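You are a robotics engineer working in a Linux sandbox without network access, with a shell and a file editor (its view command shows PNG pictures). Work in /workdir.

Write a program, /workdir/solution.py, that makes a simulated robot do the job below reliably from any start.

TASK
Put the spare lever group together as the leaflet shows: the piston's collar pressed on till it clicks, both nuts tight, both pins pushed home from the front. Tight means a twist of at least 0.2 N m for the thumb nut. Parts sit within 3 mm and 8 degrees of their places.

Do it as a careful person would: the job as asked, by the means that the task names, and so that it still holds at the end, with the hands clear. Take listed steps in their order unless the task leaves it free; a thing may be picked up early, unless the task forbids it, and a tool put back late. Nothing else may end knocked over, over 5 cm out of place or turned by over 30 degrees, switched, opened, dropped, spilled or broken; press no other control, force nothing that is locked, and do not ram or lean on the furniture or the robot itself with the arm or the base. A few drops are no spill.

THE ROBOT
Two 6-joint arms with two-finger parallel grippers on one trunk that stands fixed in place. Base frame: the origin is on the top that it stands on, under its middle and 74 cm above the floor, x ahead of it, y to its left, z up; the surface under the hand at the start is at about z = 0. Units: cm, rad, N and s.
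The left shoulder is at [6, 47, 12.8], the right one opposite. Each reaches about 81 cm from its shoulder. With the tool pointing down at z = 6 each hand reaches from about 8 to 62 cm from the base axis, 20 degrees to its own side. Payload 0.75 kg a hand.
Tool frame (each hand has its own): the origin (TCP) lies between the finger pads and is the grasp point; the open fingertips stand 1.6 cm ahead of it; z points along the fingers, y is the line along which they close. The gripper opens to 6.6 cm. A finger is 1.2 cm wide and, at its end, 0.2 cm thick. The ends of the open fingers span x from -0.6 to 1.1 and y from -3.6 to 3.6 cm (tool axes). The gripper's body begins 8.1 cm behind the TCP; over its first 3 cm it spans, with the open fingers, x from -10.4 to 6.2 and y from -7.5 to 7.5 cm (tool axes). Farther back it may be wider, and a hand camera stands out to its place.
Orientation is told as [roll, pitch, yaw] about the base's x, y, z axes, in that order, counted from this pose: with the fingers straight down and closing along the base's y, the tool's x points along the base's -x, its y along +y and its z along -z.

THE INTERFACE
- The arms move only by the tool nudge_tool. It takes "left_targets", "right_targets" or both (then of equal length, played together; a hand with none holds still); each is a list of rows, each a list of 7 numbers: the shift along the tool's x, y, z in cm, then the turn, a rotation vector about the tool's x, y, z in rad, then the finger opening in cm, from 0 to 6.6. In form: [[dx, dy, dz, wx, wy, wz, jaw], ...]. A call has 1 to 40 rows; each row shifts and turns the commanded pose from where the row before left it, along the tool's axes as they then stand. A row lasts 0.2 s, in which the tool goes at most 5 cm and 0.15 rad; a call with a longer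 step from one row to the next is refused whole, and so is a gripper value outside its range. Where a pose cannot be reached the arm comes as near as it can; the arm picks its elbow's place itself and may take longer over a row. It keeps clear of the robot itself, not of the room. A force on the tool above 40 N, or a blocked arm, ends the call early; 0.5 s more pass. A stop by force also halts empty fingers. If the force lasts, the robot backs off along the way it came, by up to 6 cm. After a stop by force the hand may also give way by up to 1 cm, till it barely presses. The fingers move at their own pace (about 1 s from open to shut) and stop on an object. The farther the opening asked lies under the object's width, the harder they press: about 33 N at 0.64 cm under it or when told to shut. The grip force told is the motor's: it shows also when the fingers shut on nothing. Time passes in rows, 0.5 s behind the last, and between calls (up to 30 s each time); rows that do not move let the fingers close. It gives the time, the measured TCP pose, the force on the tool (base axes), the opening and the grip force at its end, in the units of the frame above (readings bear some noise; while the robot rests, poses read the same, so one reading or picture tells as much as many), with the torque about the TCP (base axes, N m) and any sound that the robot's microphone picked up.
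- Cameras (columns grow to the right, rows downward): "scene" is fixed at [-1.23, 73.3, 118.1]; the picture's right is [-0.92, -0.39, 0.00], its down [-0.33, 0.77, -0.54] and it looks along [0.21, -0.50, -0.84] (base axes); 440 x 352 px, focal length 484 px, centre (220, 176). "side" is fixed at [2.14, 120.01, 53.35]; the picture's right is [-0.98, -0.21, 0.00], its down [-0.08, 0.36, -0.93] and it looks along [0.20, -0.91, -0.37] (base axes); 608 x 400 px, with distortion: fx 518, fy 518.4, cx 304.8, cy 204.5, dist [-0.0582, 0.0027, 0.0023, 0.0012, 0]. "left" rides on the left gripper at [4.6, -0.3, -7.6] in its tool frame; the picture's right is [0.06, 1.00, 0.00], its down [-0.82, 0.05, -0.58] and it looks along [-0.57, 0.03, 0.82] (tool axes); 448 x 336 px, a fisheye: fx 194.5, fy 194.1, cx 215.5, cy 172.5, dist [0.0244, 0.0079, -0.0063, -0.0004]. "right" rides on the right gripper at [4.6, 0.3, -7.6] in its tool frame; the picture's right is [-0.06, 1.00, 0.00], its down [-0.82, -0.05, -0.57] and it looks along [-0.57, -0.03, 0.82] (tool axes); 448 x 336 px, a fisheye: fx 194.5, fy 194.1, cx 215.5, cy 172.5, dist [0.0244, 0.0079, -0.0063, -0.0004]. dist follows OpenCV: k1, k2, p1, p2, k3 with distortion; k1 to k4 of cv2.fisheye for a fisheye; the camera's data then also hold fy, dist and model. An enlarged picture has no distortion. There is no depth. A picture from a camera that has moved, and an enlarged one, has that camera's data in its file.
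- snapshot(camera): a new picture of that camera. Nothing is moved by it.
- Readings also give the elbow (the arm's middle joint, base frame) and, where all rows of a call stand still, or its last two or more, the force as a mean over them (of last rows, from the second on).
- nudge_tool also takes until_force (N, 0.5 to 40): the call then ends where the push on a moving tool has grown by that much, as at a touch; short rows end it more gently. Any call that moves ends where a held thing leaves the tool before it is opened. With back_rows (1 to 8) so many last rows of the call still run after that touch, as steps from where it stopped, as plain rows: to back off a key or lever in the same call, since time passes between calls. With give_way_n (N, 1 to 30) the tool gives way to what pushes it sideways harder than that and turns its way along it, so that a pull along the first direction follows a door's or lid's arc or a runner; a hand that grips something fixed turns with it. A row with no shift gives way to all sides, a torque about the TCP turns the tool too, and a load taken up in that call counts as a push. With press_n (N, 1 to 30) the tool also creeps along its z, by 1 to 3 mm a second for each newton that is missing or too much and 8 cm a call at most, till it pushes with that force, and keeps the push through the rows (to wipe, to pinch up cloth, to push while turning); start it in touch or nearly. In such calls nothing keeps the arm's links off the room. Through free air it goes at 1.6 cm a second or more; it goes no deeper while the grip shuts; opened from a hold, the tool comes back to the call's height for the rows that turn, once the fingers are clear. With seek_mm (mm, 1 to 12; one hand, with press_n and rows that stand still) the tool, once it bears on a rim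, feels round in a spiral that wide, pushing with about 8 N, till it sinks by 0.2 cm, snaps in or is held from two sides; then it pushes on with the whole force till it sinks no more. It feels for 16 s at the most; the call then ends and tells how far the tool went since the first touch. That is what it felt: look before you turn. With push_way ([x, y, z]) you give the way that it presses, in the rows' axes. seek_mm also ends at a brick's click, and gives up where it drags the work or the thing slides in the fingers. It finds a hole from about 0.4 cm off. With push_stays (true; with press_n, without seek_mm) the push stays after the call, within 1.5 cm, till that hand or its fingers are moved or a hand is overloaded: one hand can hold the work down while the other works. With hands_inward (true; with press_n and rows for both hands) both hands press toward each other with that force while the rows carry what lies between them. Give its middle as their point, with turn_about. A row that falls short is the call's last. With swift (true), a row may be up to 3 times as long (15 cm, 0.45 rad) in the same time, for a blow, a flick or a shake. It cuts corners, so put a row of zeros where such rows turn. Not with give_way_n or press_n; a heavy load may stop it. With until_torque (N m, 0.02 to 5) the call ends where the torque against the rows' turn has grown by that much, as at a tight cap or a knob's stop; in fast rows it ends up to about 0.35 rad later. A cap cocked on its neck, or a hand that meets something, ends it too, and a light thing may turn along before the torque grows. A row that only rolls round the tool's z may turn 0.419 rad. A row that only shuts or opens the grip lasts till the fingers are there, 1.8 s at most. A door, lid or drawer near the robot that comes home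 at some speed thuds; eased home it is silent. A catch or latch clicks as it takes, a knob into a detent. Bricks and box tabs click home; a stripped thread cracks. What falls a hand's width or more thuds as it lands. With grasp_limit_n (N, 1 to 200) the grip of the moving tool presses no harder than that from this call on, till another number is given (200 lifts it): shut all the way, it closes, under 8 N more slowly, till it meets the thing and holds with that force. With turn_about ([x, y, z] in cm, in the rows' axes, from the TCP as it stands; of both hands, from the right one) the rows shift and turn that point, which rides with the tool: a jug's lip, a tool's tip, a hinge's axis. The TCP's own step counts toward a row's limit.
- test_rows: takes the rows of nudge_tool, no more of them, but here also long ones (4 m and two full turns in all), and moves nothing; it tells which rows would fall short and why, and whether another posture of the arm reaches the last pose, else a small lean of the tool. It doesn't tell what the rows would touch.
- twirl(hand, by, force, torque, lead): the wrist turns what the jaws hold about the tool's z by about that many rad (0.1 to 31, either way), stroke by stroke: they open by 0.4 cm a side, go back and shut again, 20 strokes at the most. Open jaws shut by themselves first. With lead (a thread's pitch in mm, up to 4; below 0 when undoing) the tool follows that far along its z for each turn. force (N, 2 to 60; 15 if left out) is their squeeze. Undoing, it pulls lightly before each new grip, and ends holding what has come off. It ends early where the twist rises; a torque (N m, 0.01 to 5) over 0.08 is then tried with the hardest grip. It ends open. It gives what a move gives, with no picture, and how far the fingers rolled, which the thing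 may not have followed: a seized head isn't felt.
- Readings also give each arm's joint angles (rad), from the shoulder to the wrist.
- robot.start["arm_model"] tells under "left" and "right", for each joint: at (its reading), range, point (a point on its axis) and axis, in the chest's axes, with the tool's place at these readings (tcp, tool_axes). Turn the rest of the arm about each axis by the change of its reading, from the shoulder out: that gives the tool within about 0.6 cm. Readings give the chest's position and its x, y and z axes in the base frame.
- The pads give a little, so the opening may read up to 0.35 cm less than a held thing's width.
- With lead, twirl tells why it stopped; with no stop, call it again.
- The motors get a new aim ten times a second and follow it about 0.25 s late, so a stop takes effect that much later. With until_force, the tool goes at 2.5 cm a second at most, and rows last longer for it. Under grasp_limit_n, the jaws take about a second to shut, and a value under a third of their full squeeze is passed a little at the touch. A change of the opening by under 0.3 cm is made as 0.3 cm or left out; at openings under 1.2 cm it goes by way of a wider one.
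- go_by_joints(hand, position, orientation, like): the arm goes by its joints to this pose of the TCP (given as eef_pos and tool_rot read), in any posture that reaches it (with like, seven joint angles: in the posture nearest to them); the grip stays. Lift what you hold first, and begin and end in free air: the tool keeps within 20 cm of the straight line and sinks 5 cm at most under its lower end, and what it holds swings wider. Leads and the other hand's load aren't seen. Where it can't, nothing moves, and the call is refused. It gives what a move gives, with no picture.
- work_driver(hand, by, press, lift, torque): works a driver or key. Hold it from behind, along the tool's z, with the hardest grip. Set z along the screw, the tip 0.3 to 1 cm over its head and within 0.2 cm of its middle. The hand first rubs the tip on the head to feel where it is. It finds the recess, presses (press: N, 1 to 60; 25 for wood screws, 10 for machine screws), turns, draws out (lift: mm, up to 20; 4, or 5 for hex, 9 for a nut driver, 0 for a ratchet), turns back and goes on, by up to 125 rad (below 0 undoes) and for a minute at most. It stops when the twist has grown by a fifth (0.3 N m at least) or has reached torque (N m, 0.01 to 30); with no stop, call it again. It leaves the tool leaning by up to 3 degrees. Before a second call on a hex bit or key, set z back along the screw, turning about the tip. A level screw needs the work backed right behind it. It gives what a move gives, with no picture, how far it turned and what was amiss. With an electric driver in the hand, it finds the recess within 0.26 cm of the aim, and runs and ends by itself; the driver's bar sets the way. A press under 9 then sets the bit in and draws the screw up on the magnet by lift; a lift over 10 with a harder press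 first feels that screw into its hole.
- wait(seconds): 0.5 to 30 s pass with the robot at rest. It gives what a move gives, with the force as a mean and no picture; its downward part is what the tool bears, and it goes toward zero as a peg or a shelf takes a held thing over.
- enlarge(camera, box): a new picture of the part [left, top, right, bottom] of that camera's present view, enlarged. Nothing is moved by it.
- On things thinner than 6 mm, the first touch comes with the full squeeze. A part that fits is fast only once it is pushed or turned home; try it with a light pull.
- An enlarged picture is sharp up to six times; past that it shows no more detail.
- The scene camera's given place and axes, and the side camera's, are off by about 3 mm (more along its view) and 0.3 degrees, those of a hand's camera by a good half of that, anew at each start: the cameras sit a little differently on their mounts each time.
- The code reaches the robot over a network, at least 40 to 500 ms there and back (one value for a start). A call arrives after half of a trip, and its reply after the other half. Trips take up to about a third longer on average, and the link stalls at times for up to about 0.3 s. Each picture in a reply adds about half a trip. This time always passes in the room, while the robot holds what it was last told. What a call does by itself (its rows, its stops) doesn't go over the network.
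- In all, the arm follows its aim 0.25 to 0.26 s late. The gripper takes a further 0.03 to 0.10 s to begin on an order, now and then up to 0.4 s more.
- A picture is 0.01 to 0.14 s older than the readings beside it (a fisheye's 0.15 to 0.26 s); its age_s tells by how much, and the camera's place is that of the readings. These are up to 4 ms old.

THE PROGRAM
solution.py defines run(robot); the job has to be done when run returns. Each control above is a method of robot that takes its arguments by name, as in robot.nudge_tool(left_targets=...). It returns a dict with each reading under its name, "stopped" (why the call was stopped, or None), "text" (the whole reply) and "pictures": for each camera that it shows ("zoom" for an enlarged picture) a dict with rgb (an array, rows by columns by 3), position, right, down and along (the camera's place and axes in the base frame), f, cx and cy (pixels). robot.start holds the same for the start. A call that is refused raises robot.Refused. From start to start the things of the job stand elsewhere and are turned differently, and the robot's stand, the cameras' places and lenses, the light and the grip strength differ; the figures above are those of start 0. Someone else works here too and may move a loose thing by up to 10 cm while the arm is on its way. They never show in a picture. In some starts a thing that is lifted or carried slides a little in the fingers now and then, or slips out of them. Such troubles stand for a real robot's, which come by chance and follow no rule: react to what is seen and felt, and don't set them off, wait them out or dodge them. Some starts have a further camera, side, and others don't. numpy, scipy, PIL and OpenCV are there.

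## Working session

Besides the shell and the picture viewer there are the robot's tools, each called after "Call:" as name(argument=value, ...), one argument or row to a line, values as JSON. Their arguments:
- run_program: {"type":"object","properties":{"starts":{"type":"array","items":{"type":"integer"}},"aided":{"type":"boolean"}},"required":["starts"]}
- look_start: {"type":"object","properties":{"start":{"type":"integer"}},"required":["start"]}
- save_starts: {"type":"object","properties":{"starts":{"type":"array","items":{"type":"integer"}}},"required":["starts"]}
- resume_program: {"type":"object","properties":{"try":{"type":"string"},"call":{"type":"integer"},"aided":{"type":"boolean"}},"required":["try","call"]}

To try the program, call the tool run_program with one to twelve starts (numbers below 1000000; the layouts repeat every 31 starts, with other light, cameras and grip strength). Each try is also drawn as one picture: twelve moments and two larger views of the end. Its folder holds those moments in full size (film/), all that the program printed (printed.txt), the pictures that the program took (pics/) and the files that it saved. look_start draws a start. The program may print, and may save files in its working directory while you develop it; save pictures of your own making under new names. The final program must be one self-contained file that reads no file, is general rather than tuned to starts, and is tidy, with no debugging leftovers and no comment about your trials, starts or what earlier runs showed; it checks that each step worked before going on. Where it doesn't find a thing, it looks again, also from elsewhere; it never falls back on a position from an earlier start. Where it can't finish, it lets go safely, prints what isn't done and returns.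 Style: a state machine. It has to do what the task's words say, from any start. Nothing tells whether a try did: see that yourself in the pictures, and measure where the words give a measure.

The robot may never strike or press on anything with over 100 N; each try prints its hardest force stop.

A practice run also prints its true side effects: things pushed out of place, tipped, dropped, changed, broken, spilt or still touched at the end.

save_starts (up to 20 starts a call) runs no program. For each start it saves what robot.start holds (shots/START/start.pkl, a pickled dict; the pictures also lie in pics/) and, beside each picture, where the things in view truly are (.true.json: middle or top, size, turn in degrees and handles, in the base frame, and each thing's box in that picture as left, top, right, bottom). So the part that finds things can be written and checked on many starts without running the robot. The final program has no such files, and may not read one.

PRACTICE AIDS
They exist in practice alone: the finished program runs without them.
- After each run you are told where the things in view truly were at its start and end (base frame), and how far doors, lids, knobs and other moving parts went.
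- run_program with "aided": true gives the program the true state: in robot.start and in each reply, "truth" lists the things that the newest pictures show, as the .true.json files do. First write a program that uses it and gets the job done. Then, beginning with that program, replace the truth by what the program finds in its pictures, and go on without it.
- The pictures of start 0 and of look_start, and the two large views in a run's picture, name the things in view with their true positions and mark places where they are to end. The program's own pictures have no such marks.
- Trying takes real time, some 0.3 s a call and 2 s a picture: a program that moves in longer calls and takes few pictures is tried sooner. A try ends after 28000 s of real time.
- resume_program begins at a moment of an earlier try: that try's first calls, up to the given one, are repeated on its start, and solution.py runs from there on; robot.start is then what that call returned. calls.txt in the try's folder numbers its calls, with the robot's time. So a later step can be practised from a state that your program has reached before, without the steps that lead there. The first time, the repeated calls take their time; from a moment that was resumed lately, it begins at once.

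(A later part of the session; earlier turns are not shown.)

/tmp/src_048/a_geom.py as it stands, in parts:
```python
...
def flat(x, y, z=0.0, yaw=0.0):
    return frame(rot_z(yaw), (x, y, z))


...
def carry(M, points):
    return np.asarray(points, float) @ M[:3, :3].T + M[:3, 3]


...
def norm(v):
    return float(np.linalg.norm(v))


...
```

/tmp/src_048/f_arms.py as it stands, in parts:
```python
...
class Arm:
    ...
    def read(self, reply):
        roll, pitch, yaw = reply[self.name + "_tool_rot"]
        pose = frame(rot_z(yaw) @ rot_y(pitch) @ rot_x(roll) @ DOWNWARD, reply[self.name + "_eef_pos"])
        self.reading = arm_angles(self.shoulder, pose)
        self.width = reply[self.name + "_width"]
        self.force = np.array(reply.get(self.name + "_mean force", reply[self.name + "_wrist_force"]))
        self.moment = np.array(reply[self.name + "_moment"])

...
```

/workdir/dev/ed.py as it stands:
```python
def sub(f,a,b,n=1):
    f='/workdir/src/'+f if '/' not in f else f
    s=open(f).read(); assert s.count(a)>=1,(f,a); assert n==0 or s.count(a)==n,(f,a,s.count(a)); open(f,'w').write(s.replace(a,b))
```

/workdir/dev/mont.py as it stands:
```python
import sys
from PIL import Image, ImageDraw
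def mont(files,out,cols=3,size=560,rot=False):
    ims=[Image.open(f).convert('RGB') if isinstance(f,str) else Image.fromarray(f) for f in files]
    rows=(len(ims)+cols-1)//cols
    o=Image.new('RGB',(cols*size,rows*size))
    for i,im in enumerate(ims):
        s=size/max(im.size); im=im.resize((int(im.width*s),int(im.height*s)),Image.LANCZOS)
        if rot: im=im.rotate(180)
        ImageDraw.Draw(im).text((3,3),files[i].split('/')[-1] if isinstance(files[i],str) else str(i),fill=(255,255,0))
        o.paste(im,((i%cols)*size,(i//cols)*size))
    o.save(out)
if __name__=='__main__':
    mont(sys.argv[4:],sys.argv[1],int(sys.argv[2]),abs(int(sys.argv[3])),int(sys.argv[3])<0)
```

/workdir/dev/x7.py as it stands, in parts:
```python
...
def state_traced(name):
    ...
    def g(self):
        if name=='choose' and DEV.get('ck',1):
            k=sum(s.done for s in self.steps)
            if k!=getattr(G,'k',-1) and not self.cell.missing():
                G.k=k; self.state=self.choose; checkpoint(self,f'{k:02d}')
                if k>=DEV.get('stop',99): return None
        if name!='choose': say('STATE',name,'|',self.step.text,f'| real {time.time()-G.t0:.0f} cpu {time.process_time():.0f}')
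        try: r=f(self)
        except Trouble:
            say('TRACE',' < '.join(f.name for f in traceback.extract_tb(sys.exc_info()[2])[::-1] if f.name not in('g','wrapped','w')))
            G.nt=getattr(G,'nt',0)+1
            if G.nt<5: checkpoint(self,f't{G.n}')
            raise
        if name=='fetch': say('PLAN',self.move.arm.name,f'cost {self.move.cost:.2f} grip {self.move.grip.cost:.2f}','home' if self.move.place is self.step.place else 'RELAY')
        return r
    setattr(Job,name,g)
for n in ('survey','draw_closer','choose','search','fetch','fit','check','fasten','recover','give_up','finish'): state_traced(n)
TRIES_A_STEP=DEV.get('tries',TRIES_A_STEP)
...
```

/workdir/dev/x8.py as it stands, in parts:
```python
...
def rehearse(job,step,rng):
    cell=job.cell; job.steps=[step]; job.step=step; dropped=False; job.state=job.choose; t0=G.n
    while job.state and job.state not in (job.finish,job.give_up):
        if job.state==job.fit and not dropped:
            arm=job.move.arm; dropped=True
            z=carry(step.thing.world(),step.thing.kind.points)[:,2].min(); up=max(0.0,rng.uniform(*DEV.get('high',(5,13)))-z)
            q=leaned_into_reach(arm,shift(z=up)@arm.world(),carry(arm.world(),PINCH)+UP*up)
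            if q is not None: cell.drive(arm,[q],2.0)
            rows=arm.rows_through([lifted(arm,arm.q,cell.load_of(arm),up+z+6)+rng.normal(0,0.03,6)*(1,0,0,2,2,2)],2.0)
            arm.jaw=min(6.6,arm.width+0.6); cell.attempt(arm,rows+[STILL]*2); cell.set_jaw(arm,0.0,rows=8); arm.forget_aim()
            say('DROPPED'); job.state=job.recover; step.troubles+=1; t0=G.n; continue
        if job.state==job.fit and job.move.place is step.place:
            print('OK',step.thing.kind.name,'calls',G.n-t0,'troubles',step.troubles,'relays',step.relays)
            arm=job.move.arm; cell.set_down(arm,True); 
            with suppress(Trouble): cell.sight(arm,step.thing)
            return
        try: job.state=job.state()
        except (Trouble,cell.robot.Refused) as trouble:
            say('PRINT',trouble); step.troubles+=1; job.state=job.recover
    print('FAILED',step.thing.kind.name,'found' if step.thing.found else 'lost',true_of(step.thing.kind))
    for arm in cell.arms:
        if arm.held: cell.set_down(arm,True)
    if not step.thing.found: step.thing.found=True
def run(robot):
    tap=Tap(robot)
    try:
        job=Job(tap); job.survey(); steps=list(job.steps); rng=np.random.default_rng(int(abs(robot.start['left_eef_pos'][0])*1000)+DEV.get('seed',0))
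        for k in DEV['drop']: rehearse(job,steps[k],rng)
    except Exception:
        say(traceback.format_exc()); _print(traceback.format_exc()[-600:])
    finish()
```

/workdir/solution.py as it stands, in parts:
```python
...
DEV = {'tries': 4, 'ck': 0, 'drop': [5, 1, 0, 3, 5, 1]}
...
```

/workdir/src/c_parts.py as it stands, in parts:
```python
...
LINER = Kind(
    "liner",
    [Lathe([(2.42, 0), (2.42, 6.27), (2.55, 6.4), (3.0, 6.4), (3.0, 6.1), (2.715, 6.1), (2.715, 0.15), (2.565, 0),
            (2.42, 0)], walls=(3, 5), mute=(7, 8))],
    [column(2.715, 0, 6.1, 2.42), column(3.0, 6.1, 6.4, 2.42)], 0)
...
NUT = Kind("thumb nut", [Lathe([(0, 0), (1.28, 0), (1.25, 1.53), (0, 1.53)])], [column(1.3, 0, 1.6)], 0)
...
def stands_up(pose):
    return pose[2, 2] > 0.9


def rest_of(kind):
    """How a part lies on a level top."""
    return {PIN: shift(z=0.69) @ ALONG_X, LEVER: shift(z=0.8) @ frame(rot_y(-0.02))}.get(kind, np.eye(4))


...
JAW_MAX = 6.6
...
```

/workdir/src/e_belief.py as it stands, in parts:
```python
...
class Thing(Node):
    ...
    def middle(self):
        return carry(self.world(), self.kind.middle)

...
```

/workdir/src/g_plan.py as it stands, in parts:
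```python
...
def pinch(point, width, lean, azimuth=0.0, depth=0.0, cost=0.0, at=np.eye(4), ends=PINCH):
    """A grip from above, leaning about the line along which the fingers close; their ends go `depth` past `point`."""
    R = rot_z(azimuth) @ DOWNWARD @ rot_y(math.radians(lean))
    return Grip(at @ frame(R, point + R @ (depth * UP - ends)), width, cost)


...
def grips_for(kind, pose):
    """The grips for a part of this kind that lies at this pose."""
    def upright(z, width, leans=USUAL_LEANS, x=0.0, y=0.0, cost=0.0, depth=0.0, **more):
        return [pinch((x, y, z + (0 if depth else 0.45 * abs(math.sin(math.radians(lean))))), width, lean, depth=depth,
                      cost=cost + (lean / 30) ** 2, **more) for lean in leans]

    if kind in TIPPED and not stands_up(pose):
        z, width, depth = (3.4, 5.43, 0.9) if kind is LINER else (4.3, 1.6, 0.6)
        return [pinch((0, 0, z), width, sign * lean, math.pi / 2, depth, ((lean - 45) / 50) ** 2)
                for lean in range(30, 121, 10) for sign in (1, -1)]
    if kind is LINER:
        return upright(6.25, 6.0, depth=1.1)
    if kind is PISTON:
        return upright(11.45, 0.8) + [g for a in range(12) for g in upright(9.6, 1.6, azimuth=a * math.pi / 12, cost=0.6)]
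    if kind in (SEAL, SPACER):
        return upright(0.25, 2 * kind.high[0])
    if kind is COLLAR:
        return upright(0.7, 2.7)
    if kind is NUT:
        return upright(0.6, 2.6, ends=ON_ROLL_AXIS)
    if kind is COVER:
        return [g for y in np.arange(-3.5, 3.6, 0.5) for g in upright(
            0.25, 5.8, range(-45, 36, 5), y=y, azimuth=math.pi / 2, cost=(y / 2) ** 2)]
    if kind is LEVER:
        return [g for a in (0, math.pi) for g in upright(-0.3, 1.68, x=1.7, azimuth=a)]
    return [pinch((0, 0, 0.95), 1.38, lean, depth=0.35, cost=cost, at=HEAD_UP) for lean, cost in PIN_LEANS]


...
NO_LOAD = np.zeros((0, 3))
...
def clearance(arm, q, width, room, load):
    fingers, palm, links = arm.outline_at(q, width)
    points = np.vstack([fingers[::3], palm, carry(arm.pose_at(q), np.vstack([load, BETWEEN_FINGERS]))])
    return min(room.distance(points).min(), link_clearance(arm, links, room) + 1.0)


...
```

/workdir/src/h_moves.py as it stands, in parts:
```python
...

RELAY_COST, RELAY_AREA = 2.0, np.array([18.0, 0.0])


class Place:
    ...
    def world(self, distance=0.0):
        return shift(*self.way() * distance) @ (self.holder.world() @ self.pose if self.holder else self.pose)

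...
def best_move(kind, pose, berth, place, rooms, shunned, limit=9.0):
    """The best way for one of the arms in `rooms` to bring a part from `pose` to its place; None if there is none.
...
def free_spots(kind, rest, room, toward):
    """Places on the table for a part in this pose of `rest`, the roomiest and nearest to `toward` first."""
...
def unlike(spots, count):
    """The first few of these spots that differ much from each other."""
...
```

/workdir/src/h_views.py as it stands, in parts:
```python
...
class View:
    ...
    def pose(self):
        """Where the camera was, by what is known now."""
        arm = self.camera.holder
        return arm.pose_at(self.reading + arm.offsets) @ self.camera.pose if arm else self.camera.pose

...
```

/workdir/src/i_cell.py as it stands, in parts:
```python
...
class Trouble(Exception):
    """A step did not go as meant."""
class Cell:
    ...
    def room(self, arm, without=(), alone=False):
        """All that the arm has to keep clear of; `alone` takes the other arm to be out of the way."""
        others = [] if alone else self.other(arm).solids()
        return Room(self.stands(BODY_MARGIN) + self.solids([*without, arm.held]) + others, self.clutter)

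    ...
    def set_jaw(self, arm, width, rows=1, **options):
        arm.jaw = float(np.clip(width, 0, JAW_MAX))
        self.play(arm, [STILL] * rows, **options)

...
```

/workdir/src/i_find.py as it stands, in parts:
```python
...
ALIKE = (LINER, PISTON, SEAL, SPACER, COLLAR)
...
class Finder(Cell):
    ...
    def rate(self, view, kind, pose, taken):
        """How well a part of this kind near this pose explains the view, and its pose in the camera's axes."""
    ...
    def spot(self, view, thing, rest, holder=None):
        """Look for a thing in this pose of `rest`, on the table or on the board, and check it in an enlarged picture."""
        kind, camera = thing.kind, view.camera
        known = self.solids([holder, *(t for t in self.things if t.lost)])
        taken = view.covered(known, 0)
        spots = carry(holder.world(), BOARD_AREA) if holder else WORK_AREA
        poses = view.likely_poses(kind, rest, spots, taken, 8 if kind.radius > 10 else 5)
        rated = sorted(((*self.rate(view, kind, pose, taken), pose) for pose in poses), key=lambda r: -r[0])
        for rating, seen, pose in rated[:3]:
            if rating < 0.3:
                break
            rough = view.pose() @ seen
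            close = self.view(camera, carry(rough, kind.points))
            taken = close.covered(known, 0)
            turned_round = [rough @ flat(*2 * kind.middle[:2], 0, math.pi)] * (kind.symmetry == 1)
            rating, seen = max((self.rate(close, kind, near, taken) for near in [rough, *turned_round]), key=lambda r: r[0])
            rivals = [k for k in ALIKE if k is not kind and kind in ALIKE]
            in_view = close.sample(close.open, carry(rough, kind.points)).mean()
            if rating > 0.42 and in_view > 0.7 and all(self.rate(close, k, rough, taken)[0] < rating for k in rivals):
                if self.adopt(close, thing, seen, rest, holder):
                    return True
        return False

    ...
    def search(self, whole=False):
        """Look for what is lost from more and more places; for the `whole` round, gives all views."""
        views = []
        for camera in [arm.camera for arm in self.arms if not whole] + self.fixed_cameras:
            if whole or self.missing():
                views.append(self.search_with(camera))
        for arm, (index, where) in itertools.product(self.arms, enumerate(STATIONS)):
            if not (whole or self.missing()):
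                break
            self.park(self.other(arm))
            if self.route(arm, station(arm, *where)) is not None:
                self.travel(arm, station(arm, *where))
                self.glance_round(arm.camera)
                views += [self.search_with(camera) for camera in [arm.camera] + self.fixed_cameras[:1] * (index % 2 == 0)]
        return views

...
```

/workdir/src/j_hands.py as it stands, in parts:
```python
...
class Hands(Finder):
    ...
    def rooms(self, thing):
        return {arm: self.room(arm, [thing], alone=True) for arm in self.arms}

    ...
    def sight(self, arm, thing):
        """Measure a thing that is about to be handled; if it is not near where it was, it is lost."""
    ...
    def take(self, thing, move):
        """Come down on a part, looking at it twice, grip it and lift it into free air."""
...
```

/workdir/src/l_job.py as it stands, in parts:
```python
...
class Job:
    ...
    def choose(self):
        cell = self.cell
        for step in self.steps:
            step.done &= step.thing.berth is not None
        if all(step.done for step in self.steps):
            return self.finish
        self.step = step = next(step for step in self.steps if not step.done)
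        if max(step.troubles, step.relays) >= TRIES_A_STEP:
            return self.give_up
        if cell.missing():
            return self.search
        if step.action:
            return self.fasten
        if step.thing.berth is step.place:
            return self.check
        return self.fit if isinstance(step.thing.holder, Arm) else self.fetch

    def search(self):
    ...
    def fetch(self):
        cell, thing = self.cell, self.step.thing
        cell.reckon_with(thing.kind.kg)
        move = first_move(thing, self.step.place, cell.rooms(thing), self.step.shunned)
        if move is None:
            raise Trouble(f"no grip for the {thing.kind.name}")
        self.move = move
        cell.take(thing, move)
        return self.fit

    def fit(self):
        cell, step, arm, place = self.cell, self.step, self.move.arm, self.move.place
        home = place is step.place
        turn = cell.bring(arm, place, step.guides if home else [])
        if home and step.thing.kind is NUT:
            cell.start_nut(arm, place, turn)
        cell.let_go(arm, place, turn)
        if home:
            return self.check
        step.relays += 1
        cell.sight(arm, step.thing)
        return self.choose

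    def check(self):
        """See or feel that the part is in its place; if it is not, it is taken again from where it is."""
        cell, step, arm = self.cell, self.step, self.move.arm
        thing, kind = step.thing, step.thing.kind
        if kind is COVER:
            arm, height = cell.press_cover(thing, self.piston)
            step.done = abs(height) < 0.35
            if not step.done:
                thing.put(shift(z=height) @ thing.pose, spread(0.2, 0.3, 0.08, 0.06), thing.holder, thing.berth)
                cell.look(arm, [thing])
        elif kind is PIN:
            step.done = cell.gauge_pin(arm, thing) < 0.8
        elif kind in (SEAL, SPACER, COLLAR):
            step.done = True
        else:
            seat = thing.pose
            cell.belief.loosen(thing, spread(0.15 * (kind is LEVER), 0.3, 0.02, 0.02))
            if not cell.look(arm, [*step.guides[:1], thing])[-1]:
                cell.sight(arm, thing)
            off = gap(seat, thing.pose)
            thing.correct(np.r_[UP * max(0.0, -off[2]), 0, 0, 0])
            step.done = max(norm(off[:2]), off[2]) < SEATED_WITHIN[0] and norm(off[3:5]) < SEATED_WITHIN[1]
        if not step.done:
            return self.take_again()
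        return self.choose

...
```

```bash
cd /workdir && P=runs/051_start31/pics; python3 dev/mont.py /tmp/m.png 3 440 $P/290_left.png $P/295_zoom.png $P/296_zoom.png $P/299_scene.png $P/389_right.png $P/360_left.png
```

```text
(no output)
```

View /tmp/m.png

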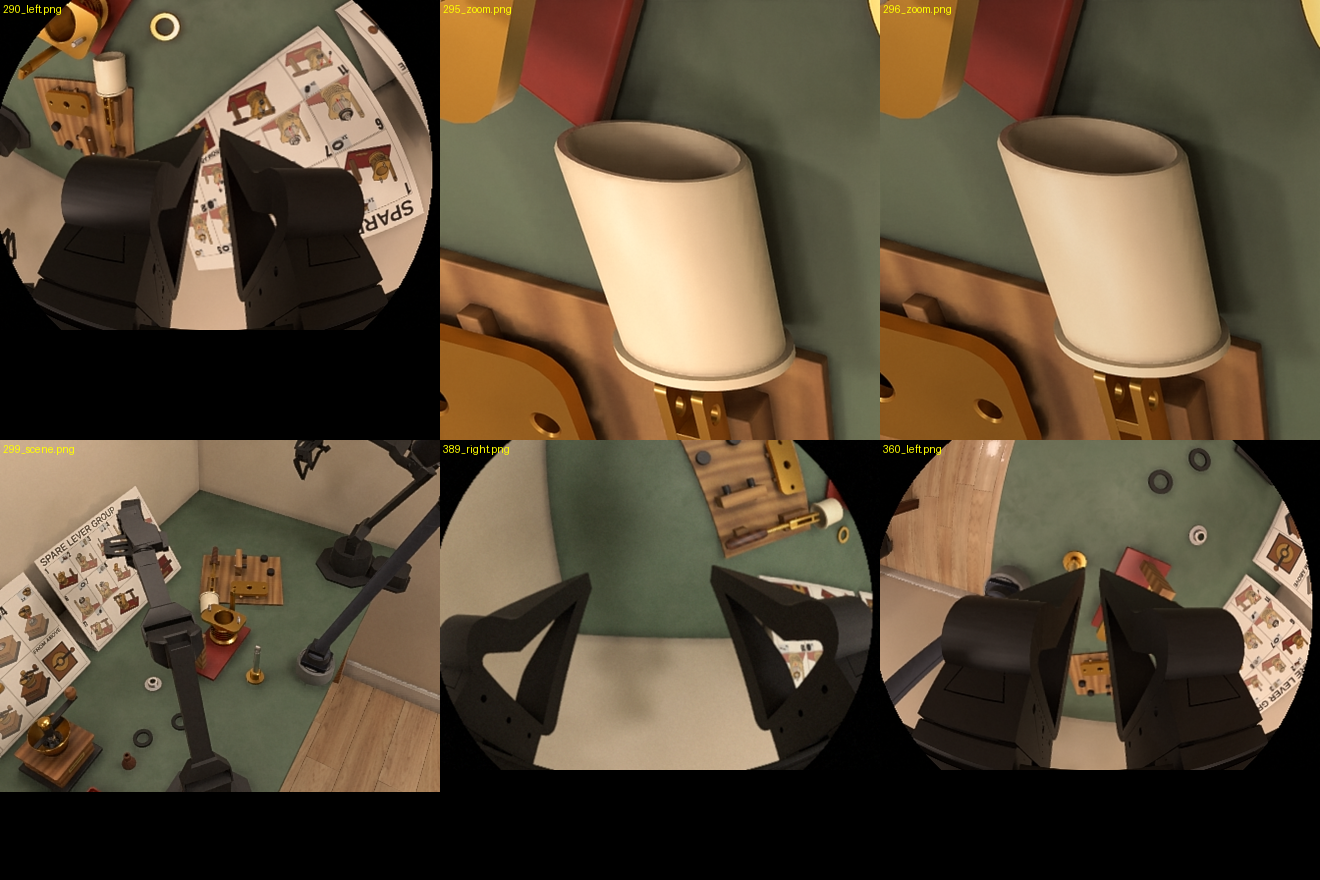

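```bash
cd /workdir && P=runs/051_start34; ls $P/pics | awk -F_ '$1>=170 && $1<=205' | grep png | tr '\n' ' '; ls $P/v01[56]*.jpg | tr '\n' ' '; awk '$1>=151 && $1<=200' $P/log.txt | grep -a -E "see |STATE" | cut -c1-190 | head -40;  awk '$1>=228 && $1<=262' $P/log.txt | grep -a -E "see |STATE|PRINT|nudge" | cut -c1-190 | head -50
```

```text
170_zoom.png 178_left.png 179_zoom.png 180_zoom.png 181_zoom.png 182_zoom.png 183_zoom.png 188_left.png 190_zoom.png 191_zoom.png 193_left.png 194_zoom.png 195_zoom.png 196_zoom.png 197_right.png 198_zoom.png 199_scene.png 200_zoom.png 201_zoom.png 202_zoom.png 203_side.png 204_zoom.png 205_zoom.png runs/051_start34/v0156.jpg runs/051_start34/v0157.jpg runs/051_start34/v0158.jpg runs/051_start34/v0159.jpg runs/051_start34/v0160.jpg runs/051_start34/v0166.jpg runs/051_start34/v0167.jpg runs/051_start34/v0169.jpg  151  199.2  STATE recover | put the piston in | real 158 cpu 33
 154  203.9  STATE search | put the piston in | real 161 cpu 33
 156  203.9       see piston REJECTED score 0.02 n 379 chi 1.4 off [-0.19  0.12  0.07] [-0.3 -0.  -0.1] sd 0.24 err [ 8.29 -5.44  4.96] tilt 0.0/99 yaw 74.4/-125.0 cpu 0.2
 157  203.9       see piston REJECTED score 0.12 n 246 chi 32.1 off [-3.81 -0.84 -1.77] [ -4.7 -11.6  15.9] sd 0.99 err [ 8.29 -5.44  4.96] tilt 0.0/99 yaw 74.4/-125.0 cpu 0.4
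 158  203.9       see piston REJECTED score 0.02 n 420 chi 2.7 off [-0.11 -0.12 -0.13] [0.3 0.6 0.1] sd 0.24 err [ 6.36 -8.51  4.9 ] tilt 0.0/99 yaw -113.4/-125.0 cpu 0.2
 159  203.9       see piston REJECTED score 0.06 n 415 chi 10.1 off [1.81 1.4  1.74] [-1.6 -3.2  0.6] sd 0.99 err [ 6.36 -8.51  4.9 ] tilt 0.0/99 yaw -113.4/-125.0 cpu 0.4
 160  203.9       see piston OK score 0.56 n 270 chi 2.9 off [-0.01 -0.08  0.08] [-0.   0.  -0.3] sd 4.90 err [-0.29  0.18 -0.04] tilt 98.7/99 yaw -123.4/-125.0 cpu 0.0
 160  203.9  STATE fetch | put the piston in | real 171 cpu 36
 160  203.9  STATE recover | put the piston in | real 179 cpu 43
 160  203.9  STATE fetch | put the piston in | real 179 cpu 43
 160  203.9  STATE recover | put the piston in | real 189 cpu 50
 160  203.9  STATE fetch | put the piston in | real 189 cpu 50
 160  203.9  STATE recover | put the piston in | real 196 cpu 56
 160  203.9  STATE fetch | put the liner in | real 196 cpu 56
 166  243.8      see liner REJECTED score 0.02 n 534 chi 1.4 off [0.03 0.01 0.06] [0.3 0.1 0.3] sd 0.16 err [12.12  5.06 -0.02] tilt 0.1/0 yaw 0.0/29.0 cpu 0.3
 167  243.8      see liner REJECTED score 0.09 n 289 chi 8.1 off [ 0.85 -0.66 -2.29] [-0.3 -0.   0.1] sd 1.01 err [12.12  5.06 -0.02] tilt 0.1/0 yaw 0.0/29.0 cpu 0.4
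 167  243.8  STATE recover | put the liner in | real 209 cpu 58
 167  243.8  STATE search | put the liner in | real 209 cpu 58
 169  243.8       see liner REJECTED score 0.04 n 343 chi 5.1 off [ 0.51  0.04 -0.05] [-0.1  0.   0.2] sd 0.24 err [12.12  5.06 -0.02] tilt 0.1/0 yaw 0.0/29.0 cpu 0.3
 170  243.8       see liner REJECTED score 0.08 n 311 chi 6.8 off [-1.38  0.51  2.09] [0.3 0.3 1. ] sd 1.01 err [12.12  5.06 -0.02] tilt 0.1/0 yaw 0.0/29.0 cpu 0.5
 175  243.8       see liner REJECTED score 0.10 n 367 chi 6.2 off [ 0.25 -0.47  0.23] [-0.4  0.   0. ] sd 0.27 err [12.12  5.06 -0.02] tilt 0.1/0 yaw 0.0/29.0 cpu 0.1
 176  243.8       see liner REJECTED score 0.13 n 350 chi 12.9 off [-1.59  1.3  -1.07] [ 2.3 -3.3  2.8] sd 1.02 err [12.12  5.06 -0.02] tilt 0.1/0 yaw 0.0/29.0 cpu 0.2
 179  243.8       see liner REJECTED score 0.01 n 425 chi 1.2 off [-0.24  0.06 -0.05] [-0.1 -0.  -0.1] sd 0.24 err [12.12  5.06 -0.02] tilt 0.1/0 yaw 0.0/29.0 cpu 0.2
 180  243.8       see liner REJECTED score 0.12 n 411 chi 13.6 off [-2.69  0.09 -0.19] [-4.2 -0.6  1.3] sd 1.01 err [12.12  5.06 -0.02] tilt 0.1/0 yaw 0.0/29.0 cpu 0.3
 181  243.8       see liner OK score 0.65 n 643 chi 1.7 off [ 0.   -0.12 -0.06] [ 0.4  0.  -0. ] sd 5.00 err [-0.35  0.28  0.  ] tilt 0.0/0 yaw 0.0/29.0 cpu 0.1
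 181  243.8  STATE fetch | put the liner in | real 227 cpu 64
 189  274.1      see liner OK score 0.66 n 522 chi 4.7 off [-0.47 -0.06  0.14] [-0.  -0.1  0. ] sd 0.25 err [-0.14  0.32  0.  ] tilt 0.0/0 yaw -0.0/29.0 cpu 0.3
 191  276.8      see liner OK score 0.62 n 521 chi 1.0 off [-0.03  0.05 -0.01] [-0.1  0.   0. ] sd 0.11 err [-0.12  0.31  0.  ] tilt 0.0/0 yaw -0.0/29.0 cpu 0.1
 197  284.9     see liner OK score 0.55 n 550 chi 0.2 off [-0.01  0.04 -0.02] [-0.2  0.   0. ] sd 0.22 err [-0.15  0.26 -0.03] tilt 0.6/1 yaw 74.9/29.0 cpu 0.3
 200  292.8  STATE recover | put the liner in | real 246 cpu 66
 228  338.5   . nudge l 9  pos [36.81 16.62  7.72] F [ 0.2  1.8 -5.5] M [-0.15 -0.28  0.  ] w 5.29 32.5  
 229  338.5     see liner OK score 0.53 n 418 chi 0.3 off [0.   0.06 0.01] [-0.4  0.  -0.1] sd 0.17 err [-0.28  0.03  0.02] tilt 86.7/87 yaw -62.9/-9.0 cpu 0.3
 229  338.5  STATE fit | put the liner in | real 279 cpu 74
 230  347.9     . nudge l 40  pos [18.57 10.25 20.98] F [ 8.7 -9.4  1. ] M [ 0.21  0.07 -0.19] w 5.26 33.1  
 231  350.8     . nudge l 11  pos [15.92  9.99 21.34] F [ 6.6 -8.   0.2] M [ 0.2   0.04 -0.19] w 5.26 32.6  
 233  354.0     . nudge l 11  pos [15.92  9.72  6.98] F [ 1.6 -2.3  2.4] M [ 0.07  0.2  -0.1 ] w 5.26 32.5  
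 234  354.0     see liner OK score 0.57 n 421 chi 0.1 off [ 0.01  0.   -0.02] [ 0.2  0.  -0. ] sd 0.08 err [-0.12 -0.01 -0.17] tilt 0.2/1 yaw 89.9/164.0 cpu 0.1
 235  355.7   . nudge l 3  pos [15.81  9.87  5.3 ] F [ 0.9 -0.7  2.8] M [ 0.01  0.2  -0.05] w 5.26 32.8  
 236  357.2    . nudge l 4  pos [15.79  9.94  4.58] F [ 0.6 -1.1  2.8] M [ 0.11  0.19 -0.14] w 5.26 32.4  
 237  358.5    . nudge l 3  pos [15.92  9.91  3.98] F [-0.7  0.8  1.8] M [ 0.12  0.11 -0.11] w 5.26 32.1  
 238  359.4   . nudge l 1  pos [15.92  9.91  3.97] F [ 0.8 -0.9 -1.4] M [ 0.02  0.04 -0.06] w 5.26 32.8  
 239  360.9   . nudge l 3 {'grasp_limit_n': 200} pos [15.92  9.91  3.98] F [ 0.9 -1.4 -1.5] M [ 0.   -0.07  0.02] w 6.27 0.0  
 240  363.8    . nudge l 11  pos [15.95  9.9  11.26] F [-1.4  1.7 -5.6] M [-0.11 -0.25  0.11] w 6.27 0.0  
 241  363.8     see liner OK score 0.55 n 488 chi 3.0 off [ 0.02 -0.06 -0.28] [-0.4  0.   0.1] sd 0.35 err [-0.16 -0.02 -0.  ] tilt 0.1/0 yaw 90.0/165.0 cpu 0.3
 241  363.8  STATE fetch | put the liner in | real 294 cpu 75
 242  366.3   . nudge r 1  pos [ 26.85 -48.06  30.05] F [-0.5 -1.2  0.6] M [ 0.02 -0.01  0.03] w 6.58 0.1  
 243  375.1      . nudge l 40  pos [26.65 46.39 29.76] F [ 5.7 -0.8  4.9] M [-0.04  0.25 -0.04] w 6.27 0.1  
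 244  376.6      . nudge l 4  pos [26.22 47.45 30.04] F [ 4.8 -0.9  5.5] M [0.03 0.24 0.04] w 6.27 0.1  
 245  377.7      . nudge l 2  pos [26.2  47.28 30.17] F [-4.5  1.3 -6.4] M [-0.04 -0.22 -0.03] w 6.27 0.0  
 246  386.5     . nudge r 40  pos [15.51 10.75 17.66] F [ -1.1 -11.7  -2.1] M [-0.23  0.08 -0.03] w 6.58 0.1  
 248  388.1     . nudge r 3  pos [15.54 10.94 13.22] F [-0.5  1.7  2.8] M [-0.21 -0.04 -0.05] w 6.58 0.0  
 249  388.1      see liner REJECTED score 0.02 n 564 chi 0.8 off [-0.04 -0.08 -0.03] [ 0.3 -0.1 -0.2] sd 0.23 err [ 6.14 -4.02 -0.  ] tilt 0.1/0 yaw 90.0/164.0 cpu 0.3
 250  388.1      see liner REJECTED score 0.04 n 388 chi 13.3 off [1.8  2.03 2.5 ] [0.  0.1 0.1] sd 1.03 err [ 6.44 -4.22 -0.  ] tilt 0.1/0 yaw 90.0/164.0 cpu 0.3
 250  388.1  PRINT the liner is not where it was
 250  388.1  STATE recover | put the liner in | real 305 cpu 76
 250  388.1  STATE search | put the liner in | real 305 cpu 76
 253  388.1       see liner REJECTED score 0.01 n 350 chi 0.3 off [0.1  0.02 0.05] [0.  0.1 0.1] sd 0.26 err [ 6.44 -4.22 -0.  ] tilt 0.1/0 yaw 90.0/164.0 cpu 0.2
 254  388.1       see liner REJECTED score 0.05 n 319 chi 23.0 off [2.53 2.56 2.98] [ 1.3 -0.  -0.2] sd 1.01 err [ 6.44 -4.22 -0.  ] tilt 0.1/0 yaw 90.0/164.0 cpu 0.3
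 256  388.1       see liner REJECTED score 0.02 n 375 chi 0.2 off [ 0.06  0.09 -0.04] [-0.1 -0.   0. ] sd 0.27 err [ 6.44 -4.22 -0.  ] tilt 0.1/0 yaw 90.0/164.0 cpu 0.1
 257  388.1       see liner REJECTED score 0.11 n 371 chi 10.9 off [ 1.1  -2.43  1.96] [ 0.6 -0.1  0.1] sd 1.02 err [ 6.44 -4.22 -0.  ] tilt 0.1/0 yaw 90.0/164.0 cpu 0.3
 258  388.1       see liner OK score 0.66 n 409 chi 0.9 off [0.   0.02 0.02] [-0.3 -0.1  0.1] sd 5.00 err [-0.4   0.35 -0.  ] tilt 0.1/0 yaw 0.0/164.0 cpu 0.0
 258  388.1  STATE fetch | put the liner in | real 314 cpu 79
 259  396.0   . nudge l 1  pos [26.26 47.24 30.36] F [-1.8 -0.9 -1.7] M [ 0.06 -0.06 -0.02] w 6.58 0.0  
 260  404.8      . nudge r 40  pos [ 27.29 -47.8   29.3 ] F [ 5.7 -0.3  3.9] M [ 0.05 -0.18  0.03] w 6.58 0.0  
 261  405.9      . nudge r 2  pos [ 26.92 -48.11  29.22] F [4.9 0.5 3.3] M [ 0.04 -0.2   0.01] w 6.58 0.0  
 262  406.9      . nudge r 2  pos [ 26.81 -48.14  29.79] F [ 1.4  0.2 -4.5] M [ 0.05 -0.22  0.05] w 6.58 0.0  
```

```bash
cd /workdir && P=runs/051_start39; awk '$1>=152 && $1<=222' $P/log.txt | grep -a -E "see |STATE|PRINT|nudge|settled" | cut -c1-180 | sed -n 6,75p
```

```text
 155  222.7  STATE search | put the piston in | real 161 cpu 32
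 160  222.7       see piston REJECTED score 0.06 n 357 chi 4.5 off [-0.04 -0.36  0.21] [ 0.2  0.4 -0.2] sd 0.25 err [  6.65 -10.51   4.93] tilt 0.1/99 yaw 38.9/24.0 cpu 0.2
 161  222.7       see piston REJECTED score 0.10 n 356 chi 4.4 off [-1.43  0.95 -0.84] [0.6 0.6 2.4] sd 1.01 err [  6.65 -10.51   4.93] tilt 0.1/99 yaw 38.9/24.0 cpu 0.3
 162  222.7       see piston REJECTED score 0.05 n 354 chi 2.8 off [0.41 0.01 0.04] [-0.2  0.  -0.1] sd 0.25 err [  5.83 -10.76   4.9 ] tilt 0.0/99 yaw -144.5/24.0 cpu 0.2
 163  222.7       see piston REJECTED score 0.10 n 353 chi 6.2 off [-2.23  0.65 -0.61] [ 0.9 -0.5  1. ] sd 1.01 err [  5.83 -10.76   4.9 ] tilt 0.0/99 yaw -144.5/24.0 cpu 0.3
 166  222.7       see piston REJECTED score 0.08 n 388 chi 7.2 off [-1.4  -0.33 -0.03] [ 0.5 -0.4 -0.7] sd 0.76 err [  6.65 -10.51   4.93] tilt 0.1/99 yaw 38.9/24.0 cpu 0.3
 167  222.7       see piston REJECTED score 0.08 n 387 chi 3.8 off [-1.54 -0.18  0.92] [-1.2  2.7 -0.1] sd 1.22 err [  6.65 -10.51   4.93] tilt 0.1/99 yaw 38.9/24.0 cpu 0.4
 168  222.7       see piston REJECTED score 0.07 n 387 chi 11.5 off [-2.16 -0.26 -0.35] [ 0.2 -0.3 -0.5] sd 0.76 err [  5.83 -10.76   4.9 ] tilt 0.0/99 yaw -144.5/24.0 cpu 0.2
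 169  222.7       see piston REJECTED score 0.11 n 374 chi 16.2 off [3.93 1.5  0.82] [-1.1  0.6  1.2] sd 1.22 err [  5.83 -10.76   4.9 ] tilt 0.0/99 yaw -144.5/24.0 cpu 0.3
 170  222.7       see piston OK score 0.61 n 562 chi 1.3 off [-0.03  0.22  0.24] [-0.3  1.1  0.9] sd 5.05 err [ 0.03 -0.37 -0.03] tilt 98.7/99 yaw -158.0/24.0 cpu 0.1
 170  222.7  STATE fetch | put the piston in | real 189 cpu 43
 171  244.4   . nudge l 1  pos [43.09  9.56 33.57] F [-3.7  4.3 -3.8] M [-0.07 -0.09  0.  ] w 2.99 0.0  
 172  252.3     . nudge l 35  pos [38.2  19.36 18.77] F [ 7.3 -4.3  1.1] M [ 0.13  0.1  -0.11] w 2.99 0.1  
 174  254.4     . nudge l 4  pos [38.3  19.44 13.02] F [ 1.1 -0.6  3.9] M [ 0.12  0.17 -0.08] w 2.99 0.0  
 175  254.4      see piston OK score 0.50 n 484 chi 10.7 off [-0.65  0.28 -0.24] [ 0.9 -0.3 -0.6] sd 0.69 err [ 0.24  0.18 -0.03] tilt 98.8/99 yaw -157.6/24.0 cpu 0.2
 176  258.1   . nudge l 11  pos [38.64 19.96  5.57] F [ 1.5 -1.4  3.5] M [ 0.05  0.14 -0.11] w 2.99 0.0  
 176  258.1     settled across 0.04 along -0.10 turn 0.4 band [1.27 1.   1.06 1.22 0.63 1.51]
 177  258.1      see piston OK score 0.49 n 478 chi 4.5 off [-0.04 -0.03  0.11] [ 0.  -0.3 -0. ] sd 0.12 err [ 0.28  0.16 -0.04] tilt 98.8/99 yaw -157.7/24.0 cpu 0.1
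 177  258.1     settled across 0.03 along -0.02 turn 0.5 band [1.27 1.   1.06 1.22 0.63 1.51]
 178  260.3    . nudge l 4  pos [38.59 20.04  4.7 ] F [ 1.1 -0.5  4.1] M [ 0.07  0.12 -0.13] w 2.99 0.2  
 179  261.7    . nudge l 3  pos [38.57 19.89  4.1 ] F [ 1.5 -0.2  2.9] M [ 0.03  0.13 -0.09] w 2.99 0.0  
 180  263.3    . nudge l 4  pos [38.66 19.94  3.28] F [1.3 0.3 4.4] M [-0.06  0.19 -0.06] w 2.99 0.1  
 181  264.9    . nudge l 4  pos [38.58 19.93  2.53] F [ 2.6 -0.7  4.4] M [ 0.05  0.18 -0.12] w 2.99 0.1  
 181  264.9     settled across 0.06 along 0.00 turn 0.2 band [1.27 1.   1.06 1.22 0.63 1.51]
 182  266.0   . nudge l 1  pos [38.51 19.99  2.44] F [-2.1  1.7 -2.8] M [-0.03 -0.13  0.06] w 2.99 0.1  
 183  267.2   . nudge l 1 {'grasp_limit_n': 200} pos [38.5  19.91  2.49] F [ 0.5  0.2 -0.4] M [ 0.04  0.16 -0.05] w 1.53 32.8  
 184  269.8   . nudge l 9  pos [38.38 20.05  6.52] F [-0.8  0.6 -9.4] M [ 0.   -0.12  0.06] w 1.53 32.4  
 185  269.8     see piston OK score 0.59 n 477 chi 3.6 off [ 0.   -0.04  0.08] [-0.  -1.6 -0.4] sd 0.19 err [ 0.22  0.1  -0.03] tilt 98.0/98 yaw 20.9/24.0 cpu 0.3
 185  269.8  STATE fit | put the piston in | real 205 cpu 47
 186  279.6     . nudge l 40  pos [15.86 13.05 22.09] F [-0.8 -8.3 -3.3] M [0.02 0.17 0.02] w 1.53 33.6  
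 187  281.4     . nudge l 5  pos [14.22 12.8  22.66] F [-1.9 -7.8 -3.2] M [0.06 0.06 0.22] w 1.53 32.9  
 189  285.1     . nudge l 12  pos [11.98 10.17  8.38] F [3.5 5.9 0.3] M [ 0.15  0.13 -0.17] w 1.53 33.3  
 190  285.1     see piston OK score 0.59 n 477 chi 2.5 off [0.01 0.   0.01] [-0.  -1.3 -0.2] sd 0.09 err [ 0.37  0.   -0.03] tilt 0.6/1 yaw -136.0/-145.0 cpu 0.2
 191  287.2   . nudge l 3  pos [11.81 10.35  6.9 ] F [ 1.4 -1.7 -1.1] M [ 0.05  0.05 -0.08] w 1.53 33.2  
 191  287.2     settled across 0.14 along 0.09 turn 0.3 band [1.22 1.01 1.03 0.9  0.53 1.63]
 192  288.8    . nudge l 4  pos [11.83 10.46  6.21] F [-1.3 -1.   1.1] M [ 0.15  0.21 -0.02] w 1.53 32.8  
 193  290.4    . nudge l 4  pos [11.9  10.52  5.33] F [1.  1.  0.6] M [0.17 0.23 0.01] w 1.53 32.7  
 194  291.4   . nudge l 1  pos [11.89 10.51  5.33] F [-0.1  0.8 -4.5] M [-0.03 -0.05 -0.03] w 1.53 32.5  
 195  293.0   . nudge l 3 {'grasp_limit_n': 200} pos [11.91 10.41  5.48] F [-0.6 -0.4 -0.8] M [0.12 0.13 0.02] w 3.03 0.1  
 196  297.6    . nudge l 19  pos [12.08 10.57 18.27] F [ 0.1  0.7 -4.9] M [-0.08 -0.14  0.08] w 3.03 0.0  
 197  297.6     see piston OK score 0.70 n 198 chi 10.1 off [ 0.19  0.   -0.03] [ 0.6 -8.5 -2.1] sd 0.38 err [ 0.37 -0.01  0.  ] tilt 0.1/0 yaw -143.6/-145.0 cpu 0.3
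 197  297.6  STATE fetch | put the piston in | real 222 cpu 48
 198  301.3   . nudge r 1  pos [ 25.93 -47.9   30.46] F [0.4 0.2 2.5] M [0.03 0.14 0.02] w 2.99 0.1  
 199  308.7      . nudge l 32  pos [25.77 47.23 29.63] F [ 0.8 -1.1 -5.8] M [ 0.08 -0.18  0.06] w 3.03 0.2  
 200  309.9      . nudge l 2  pos [25.64 47.26 29.95] F [ 0.   1.9 -3.4] M [-0.08  0.1  -0.02] w 3.03 0.1  
 201  318.4     . nudge r 38  pos [15.86  9.6  19.32] F [ -2.1 -14.4  -4.6] M [-0.24 -0.07  0.01] w 2.99 0.1  
 202  318.4  PRINT not in its place: collar
 202  318.4  STATE recover | put the piston in | real 232 cpu 50
 202  318.4  STATE search | put the piston in | real 232 cpu 50
 206  318.4       see collar OK score 0.85 n 186 chi 0.2 off [ 0.01 -0.06  0.02] [ 0.1 -0.  -0.1] sd 5.00 err [ 0.71  0.06 -0.  ] tilt 0.0/0 yaw -0.0/-78.0 cpu 0.0
 206  318.4  STATE fetch | put the piston in | real 236 cpu 51
 207  325.1   . nudge r 1  pos [15.79  9.73 19.36] F [-1.3 -7.9 -1.2] M [-0.15 -0.04 -0.01] w 2.99 0.1  
 209  333.6     . nudge r 36  pos [13.23  8.91 18.58] F [-0.6 -1.  -4.8] M [ 0.22 -0.02 -0.04] w 2.99 0.0  
 210  333.6      see piston OK score 0.89 n 355 chi 16.2 off [ 0.2  -0.01 -0.32] [-0.1 -0.6  0.5] sd 0.28 err [0.51 0.15 0.01] tilt 0.1/0 yaw -144.1/-145.0 cpu 0.3
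 211  333.6      see piston OK score 0.89 n 538 chi 2.0 off [-0.02  0.01  0.  ] [-0.2 -0.4  0.3] sd 0.05 err [0.53 0.19 0.01] tilt 0.1/0 yaw -144.5/-145.0 cpu 0.8
 212  337.9   . nudge r 7  pos [13.5   9.38 15.  ] F [ 2.8 13.9  2.2] M [-0.22 -0.01  0.03] w 2.99 0.1  
 213  339.1   . nudge r 2  pos [13.5   9.15 14.34] F [2.7 7.5 3.3] M [-0.22  0.11  0.06] w 2.99 0.1  
 213  339.1     settled across 0.04 along -0.15 turn 0.5 band [1.07 1.01 0.99 1.8  0.4  0.51]
 214  339.1      see piston OK score 0.91 n 374 chi 1.1 off [ 0.03 -0.04 -0.05] [-0.1 -0.1 -0.1] sd 0.12 err [0.53 0.24 0.01] tilt 0.1/0 yaw -144.4/-145.0 cpu 0.2
 214  339.1     settled across 0.06 along -0.19 turn 0.5 band [1.07 1.01 0.99 1.8  0.4  0.51]
 215  341.4    . nudge r 4  pos [13.52  9.11 13.49] F [0.8 5.3 3.8] M [-0.19  0.    0.02] w 2.99 0.0  
 216  343.1    . nudge r 4  pos [13.37  9.1  12.51] F [1.8 6.7 2.5] M [-0.25  0.01  0.03] w 2.99 0.0  
 217  344.7    . nudge r 4  pos [13.41  9.17 12.16] F [0.2 5.  3.4] M [-0.19  0.01  0.02] w 2.99 0.0  
 217  344.7  PRINT the fingers met something beside the piston
 217  344.7  STATE recover | put the piston in | real 253 cpu 55
 218  346.4   . nudge r 3 {'grasp_limit_n': 200} pos [13.44  9.13 11.82] F [1.6 6.  2.2] M [-0.18  0.04  0.04] w 3.77 0.1  
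 219  348.8    . nudge r 8  pos [13.62  9.36 16.52] F [-0.4  4.1 -3.6] M [0.14 0.04 0.  ] w 3.77 0.1  
 219  348.8  STATE fetch | put the piston in | real 254 cpu 55
 220  351.7   . nudge r 1  pos [13.73  9.35 16.66] F [ 0.2  3.9 -3.6] M [ 0.09  0.05 -0.01] w 2.99 0.1  
 222  353.6     . nudge r 3  pos [13.42  9.16 19.03] F [ 3.1 15.   3.6] M [-0.17  0.12  0.1 ] w 2.99 0.1  
```

```bash
cd /workdir && cat > /tmp/e2.py <<'E'
exec(open('dev/ed.py').read())
sub('i_find.py','''            turned_round = [rough @ flat(*2 * kind.middle[:2], 0, math.pi)] * (kind.symmetry == 1)
            rating, seen = max((self.rate(close, kind, near, taken) for near in [rough, *turned_round]), key=lambda r: r[0])
''','''            turned_round = flat(*2 * carry(rough, kind.middle)[:2], 0, math.pi) @ rough
            nears = [rough] + [turned_round] * (kind.symmetry == 1 or not stands_up(rest))
            rating, seen = max((self.rate(close, kind, near, taken) for near in nears), key=lambda r: r[0])
''')
sub('i_find.py','''        views = []
        for camera''','''        views = []
        for arm in self.arms:
            if not arm.held and arm.jaw < JAW_MAX and clearance(arm, arm.q, JAW_MAX, self.room(arm), NO_LOAD) > 1.0:
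                self.set_jaw(arm, JAW_MAX, rows=3)
        for camera''')
sub('l_job.py','''        return self.fit if isinstance(step.thing.holder, Arm) else self.fetch
''','''        return self.fit if any(arm.held for arm in cell.arms) else self.fetch
''')
sub('l_job.py','''        if move is None:
            raise Trouble(f"no grip for the {thing.kind.name}")
        self.move = move
        cell.take(thing, move)
        return self.fit

    def fit(self):
        cell, step, arm, place = self.cell, self.step, self.move.arm, self.move.place
        home = place is step.place
''','''        if move is None:
            return self.make_room
        self.move = move
        cell.take(thing, move)
        return self.fit

    def make_room(self):
        """There is no grip for the step's part; take a loose part that is near it away."""
        cell, thing = self.cell, self.step.thing
        loose = [t for t in cell.things if t is not thing and t.kind in ALIKE and not t.holder]
        for other in sorted(loose, key=lambda t: norm(t.middle() - thing.middle())):
            move = move_away(other, thing.middle(), cell.rooms(other))
            if move:
                self.move = move
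                cell.take(other, move)
                return self.fit
        raise Trouble(f"no grip for the {thing.kind.name}")

    def fit(self):
        cell, step, arm, place = self.cell, self.step, self.move.arm, self.move.place
        thing, home = arm.held, place is step.place
''')
sub('l_job.py','''        if home and step.thing.kind is NUT:''','''        if home and thing.kind is NUT:''')
sub('l_job.py','''        cell.sight(arm, step.thing)
        return self.choose''','''        cell.sight(arm, thing)
        return self.choose''')
s=open('src/h_moves.py').read().rstrip('\n')+'''


def move_away(thing, crowded, rooms):
    """A move that takes a loose thing that is near a `crowded` point to a spot well away from there; or None."""
    if norm(thing.middle() - crowded) > CROWDING:
        return None
    spots = free_spots(thing.kind, rest_of(thing.kind), next(iter(rooms.values())), RELAY_AREA)
    spots = unlike([spot for spot in spots if norm(spot.pose[:3, 3] - crowded) > CROWDING + 2], 6)
    return next(filter(None, (best_move(thing.kind, thing.world(), None, spot, rooms, []) for spot in spots)), None)
'''
open('src/h_moves.py','w').write(s)
sub('h_moves.py','RELAY_COST, RELAY_AREA = 2.0, np.array([18.0, 0.0])\n','RELAY_COST, RELAY_AREA = 2.0, np.array([18.0, 0.0])\nCROWDING = 13.0  # a part this near may be in the way of a hand\n')
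sub('g_plan.py','''        z, width, depth = (3.4, 5.43, 0.9) if kind is LINER else (4.3, 1.6, 0.6)
        return [pinch((0, 0, z), width, sign * lean, math.pi / 2, depth, ((lean - 45) / 50) ** 2)
                for lean in range(30, 121, 10) for sign in (1, -1)]
''','''        heights, width, depth = ((3.4,), 5.43, 0.9) if kind is LINER else ((4.3, 7.5), 1.6, 0.6)
        return [pinch((0, 0, z), width, sign * lean, math.pi / 2, depth, ((lean - 45) / 50) ** 2 + z - heights[0])
                for z in heights for lean in range(30, 121, 10) for sign in (1, -1)]
''')
sub('/workdir/dev/x7.py',"'fetch','fit',","'fetch','make_room','fit',")
sub('/workdir/dev/x7.py',"if name=='fetch': say","if name in('fetch','make_room') and r==self.fit: say")
sub('/workdir/dev/x8.py',"dropped=False; job.state","dropped=False; step.troubles=step.relays=0; step.shunned=[]; job.state")
sub('/workdir/dev/x8.py',"if job.state==job.fit and not dropped:","if job.state==job.fit and not dropped and job.move.arm.held is step.thing:")
sub('/workdir/dev/x8.py',"    if not step.thing.found: step.thing.found=True\n","    return not step.thing.found\n")
sub('/workdir/dev/x8.py',"        for k in DEV['drop']: rehearse(job,steps[k],rng)\n","        for k in DEV['drop']:\n            if rehearse(job,steps[k],rng): break\n")
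E
python3 /tmp/e2.py; python3 dev/build.py x7.py x8.py tries=3 ck=0 drop="[1,0,3,1,0,2,5]" high="(8,16)"
```

```text
2913 lines
```

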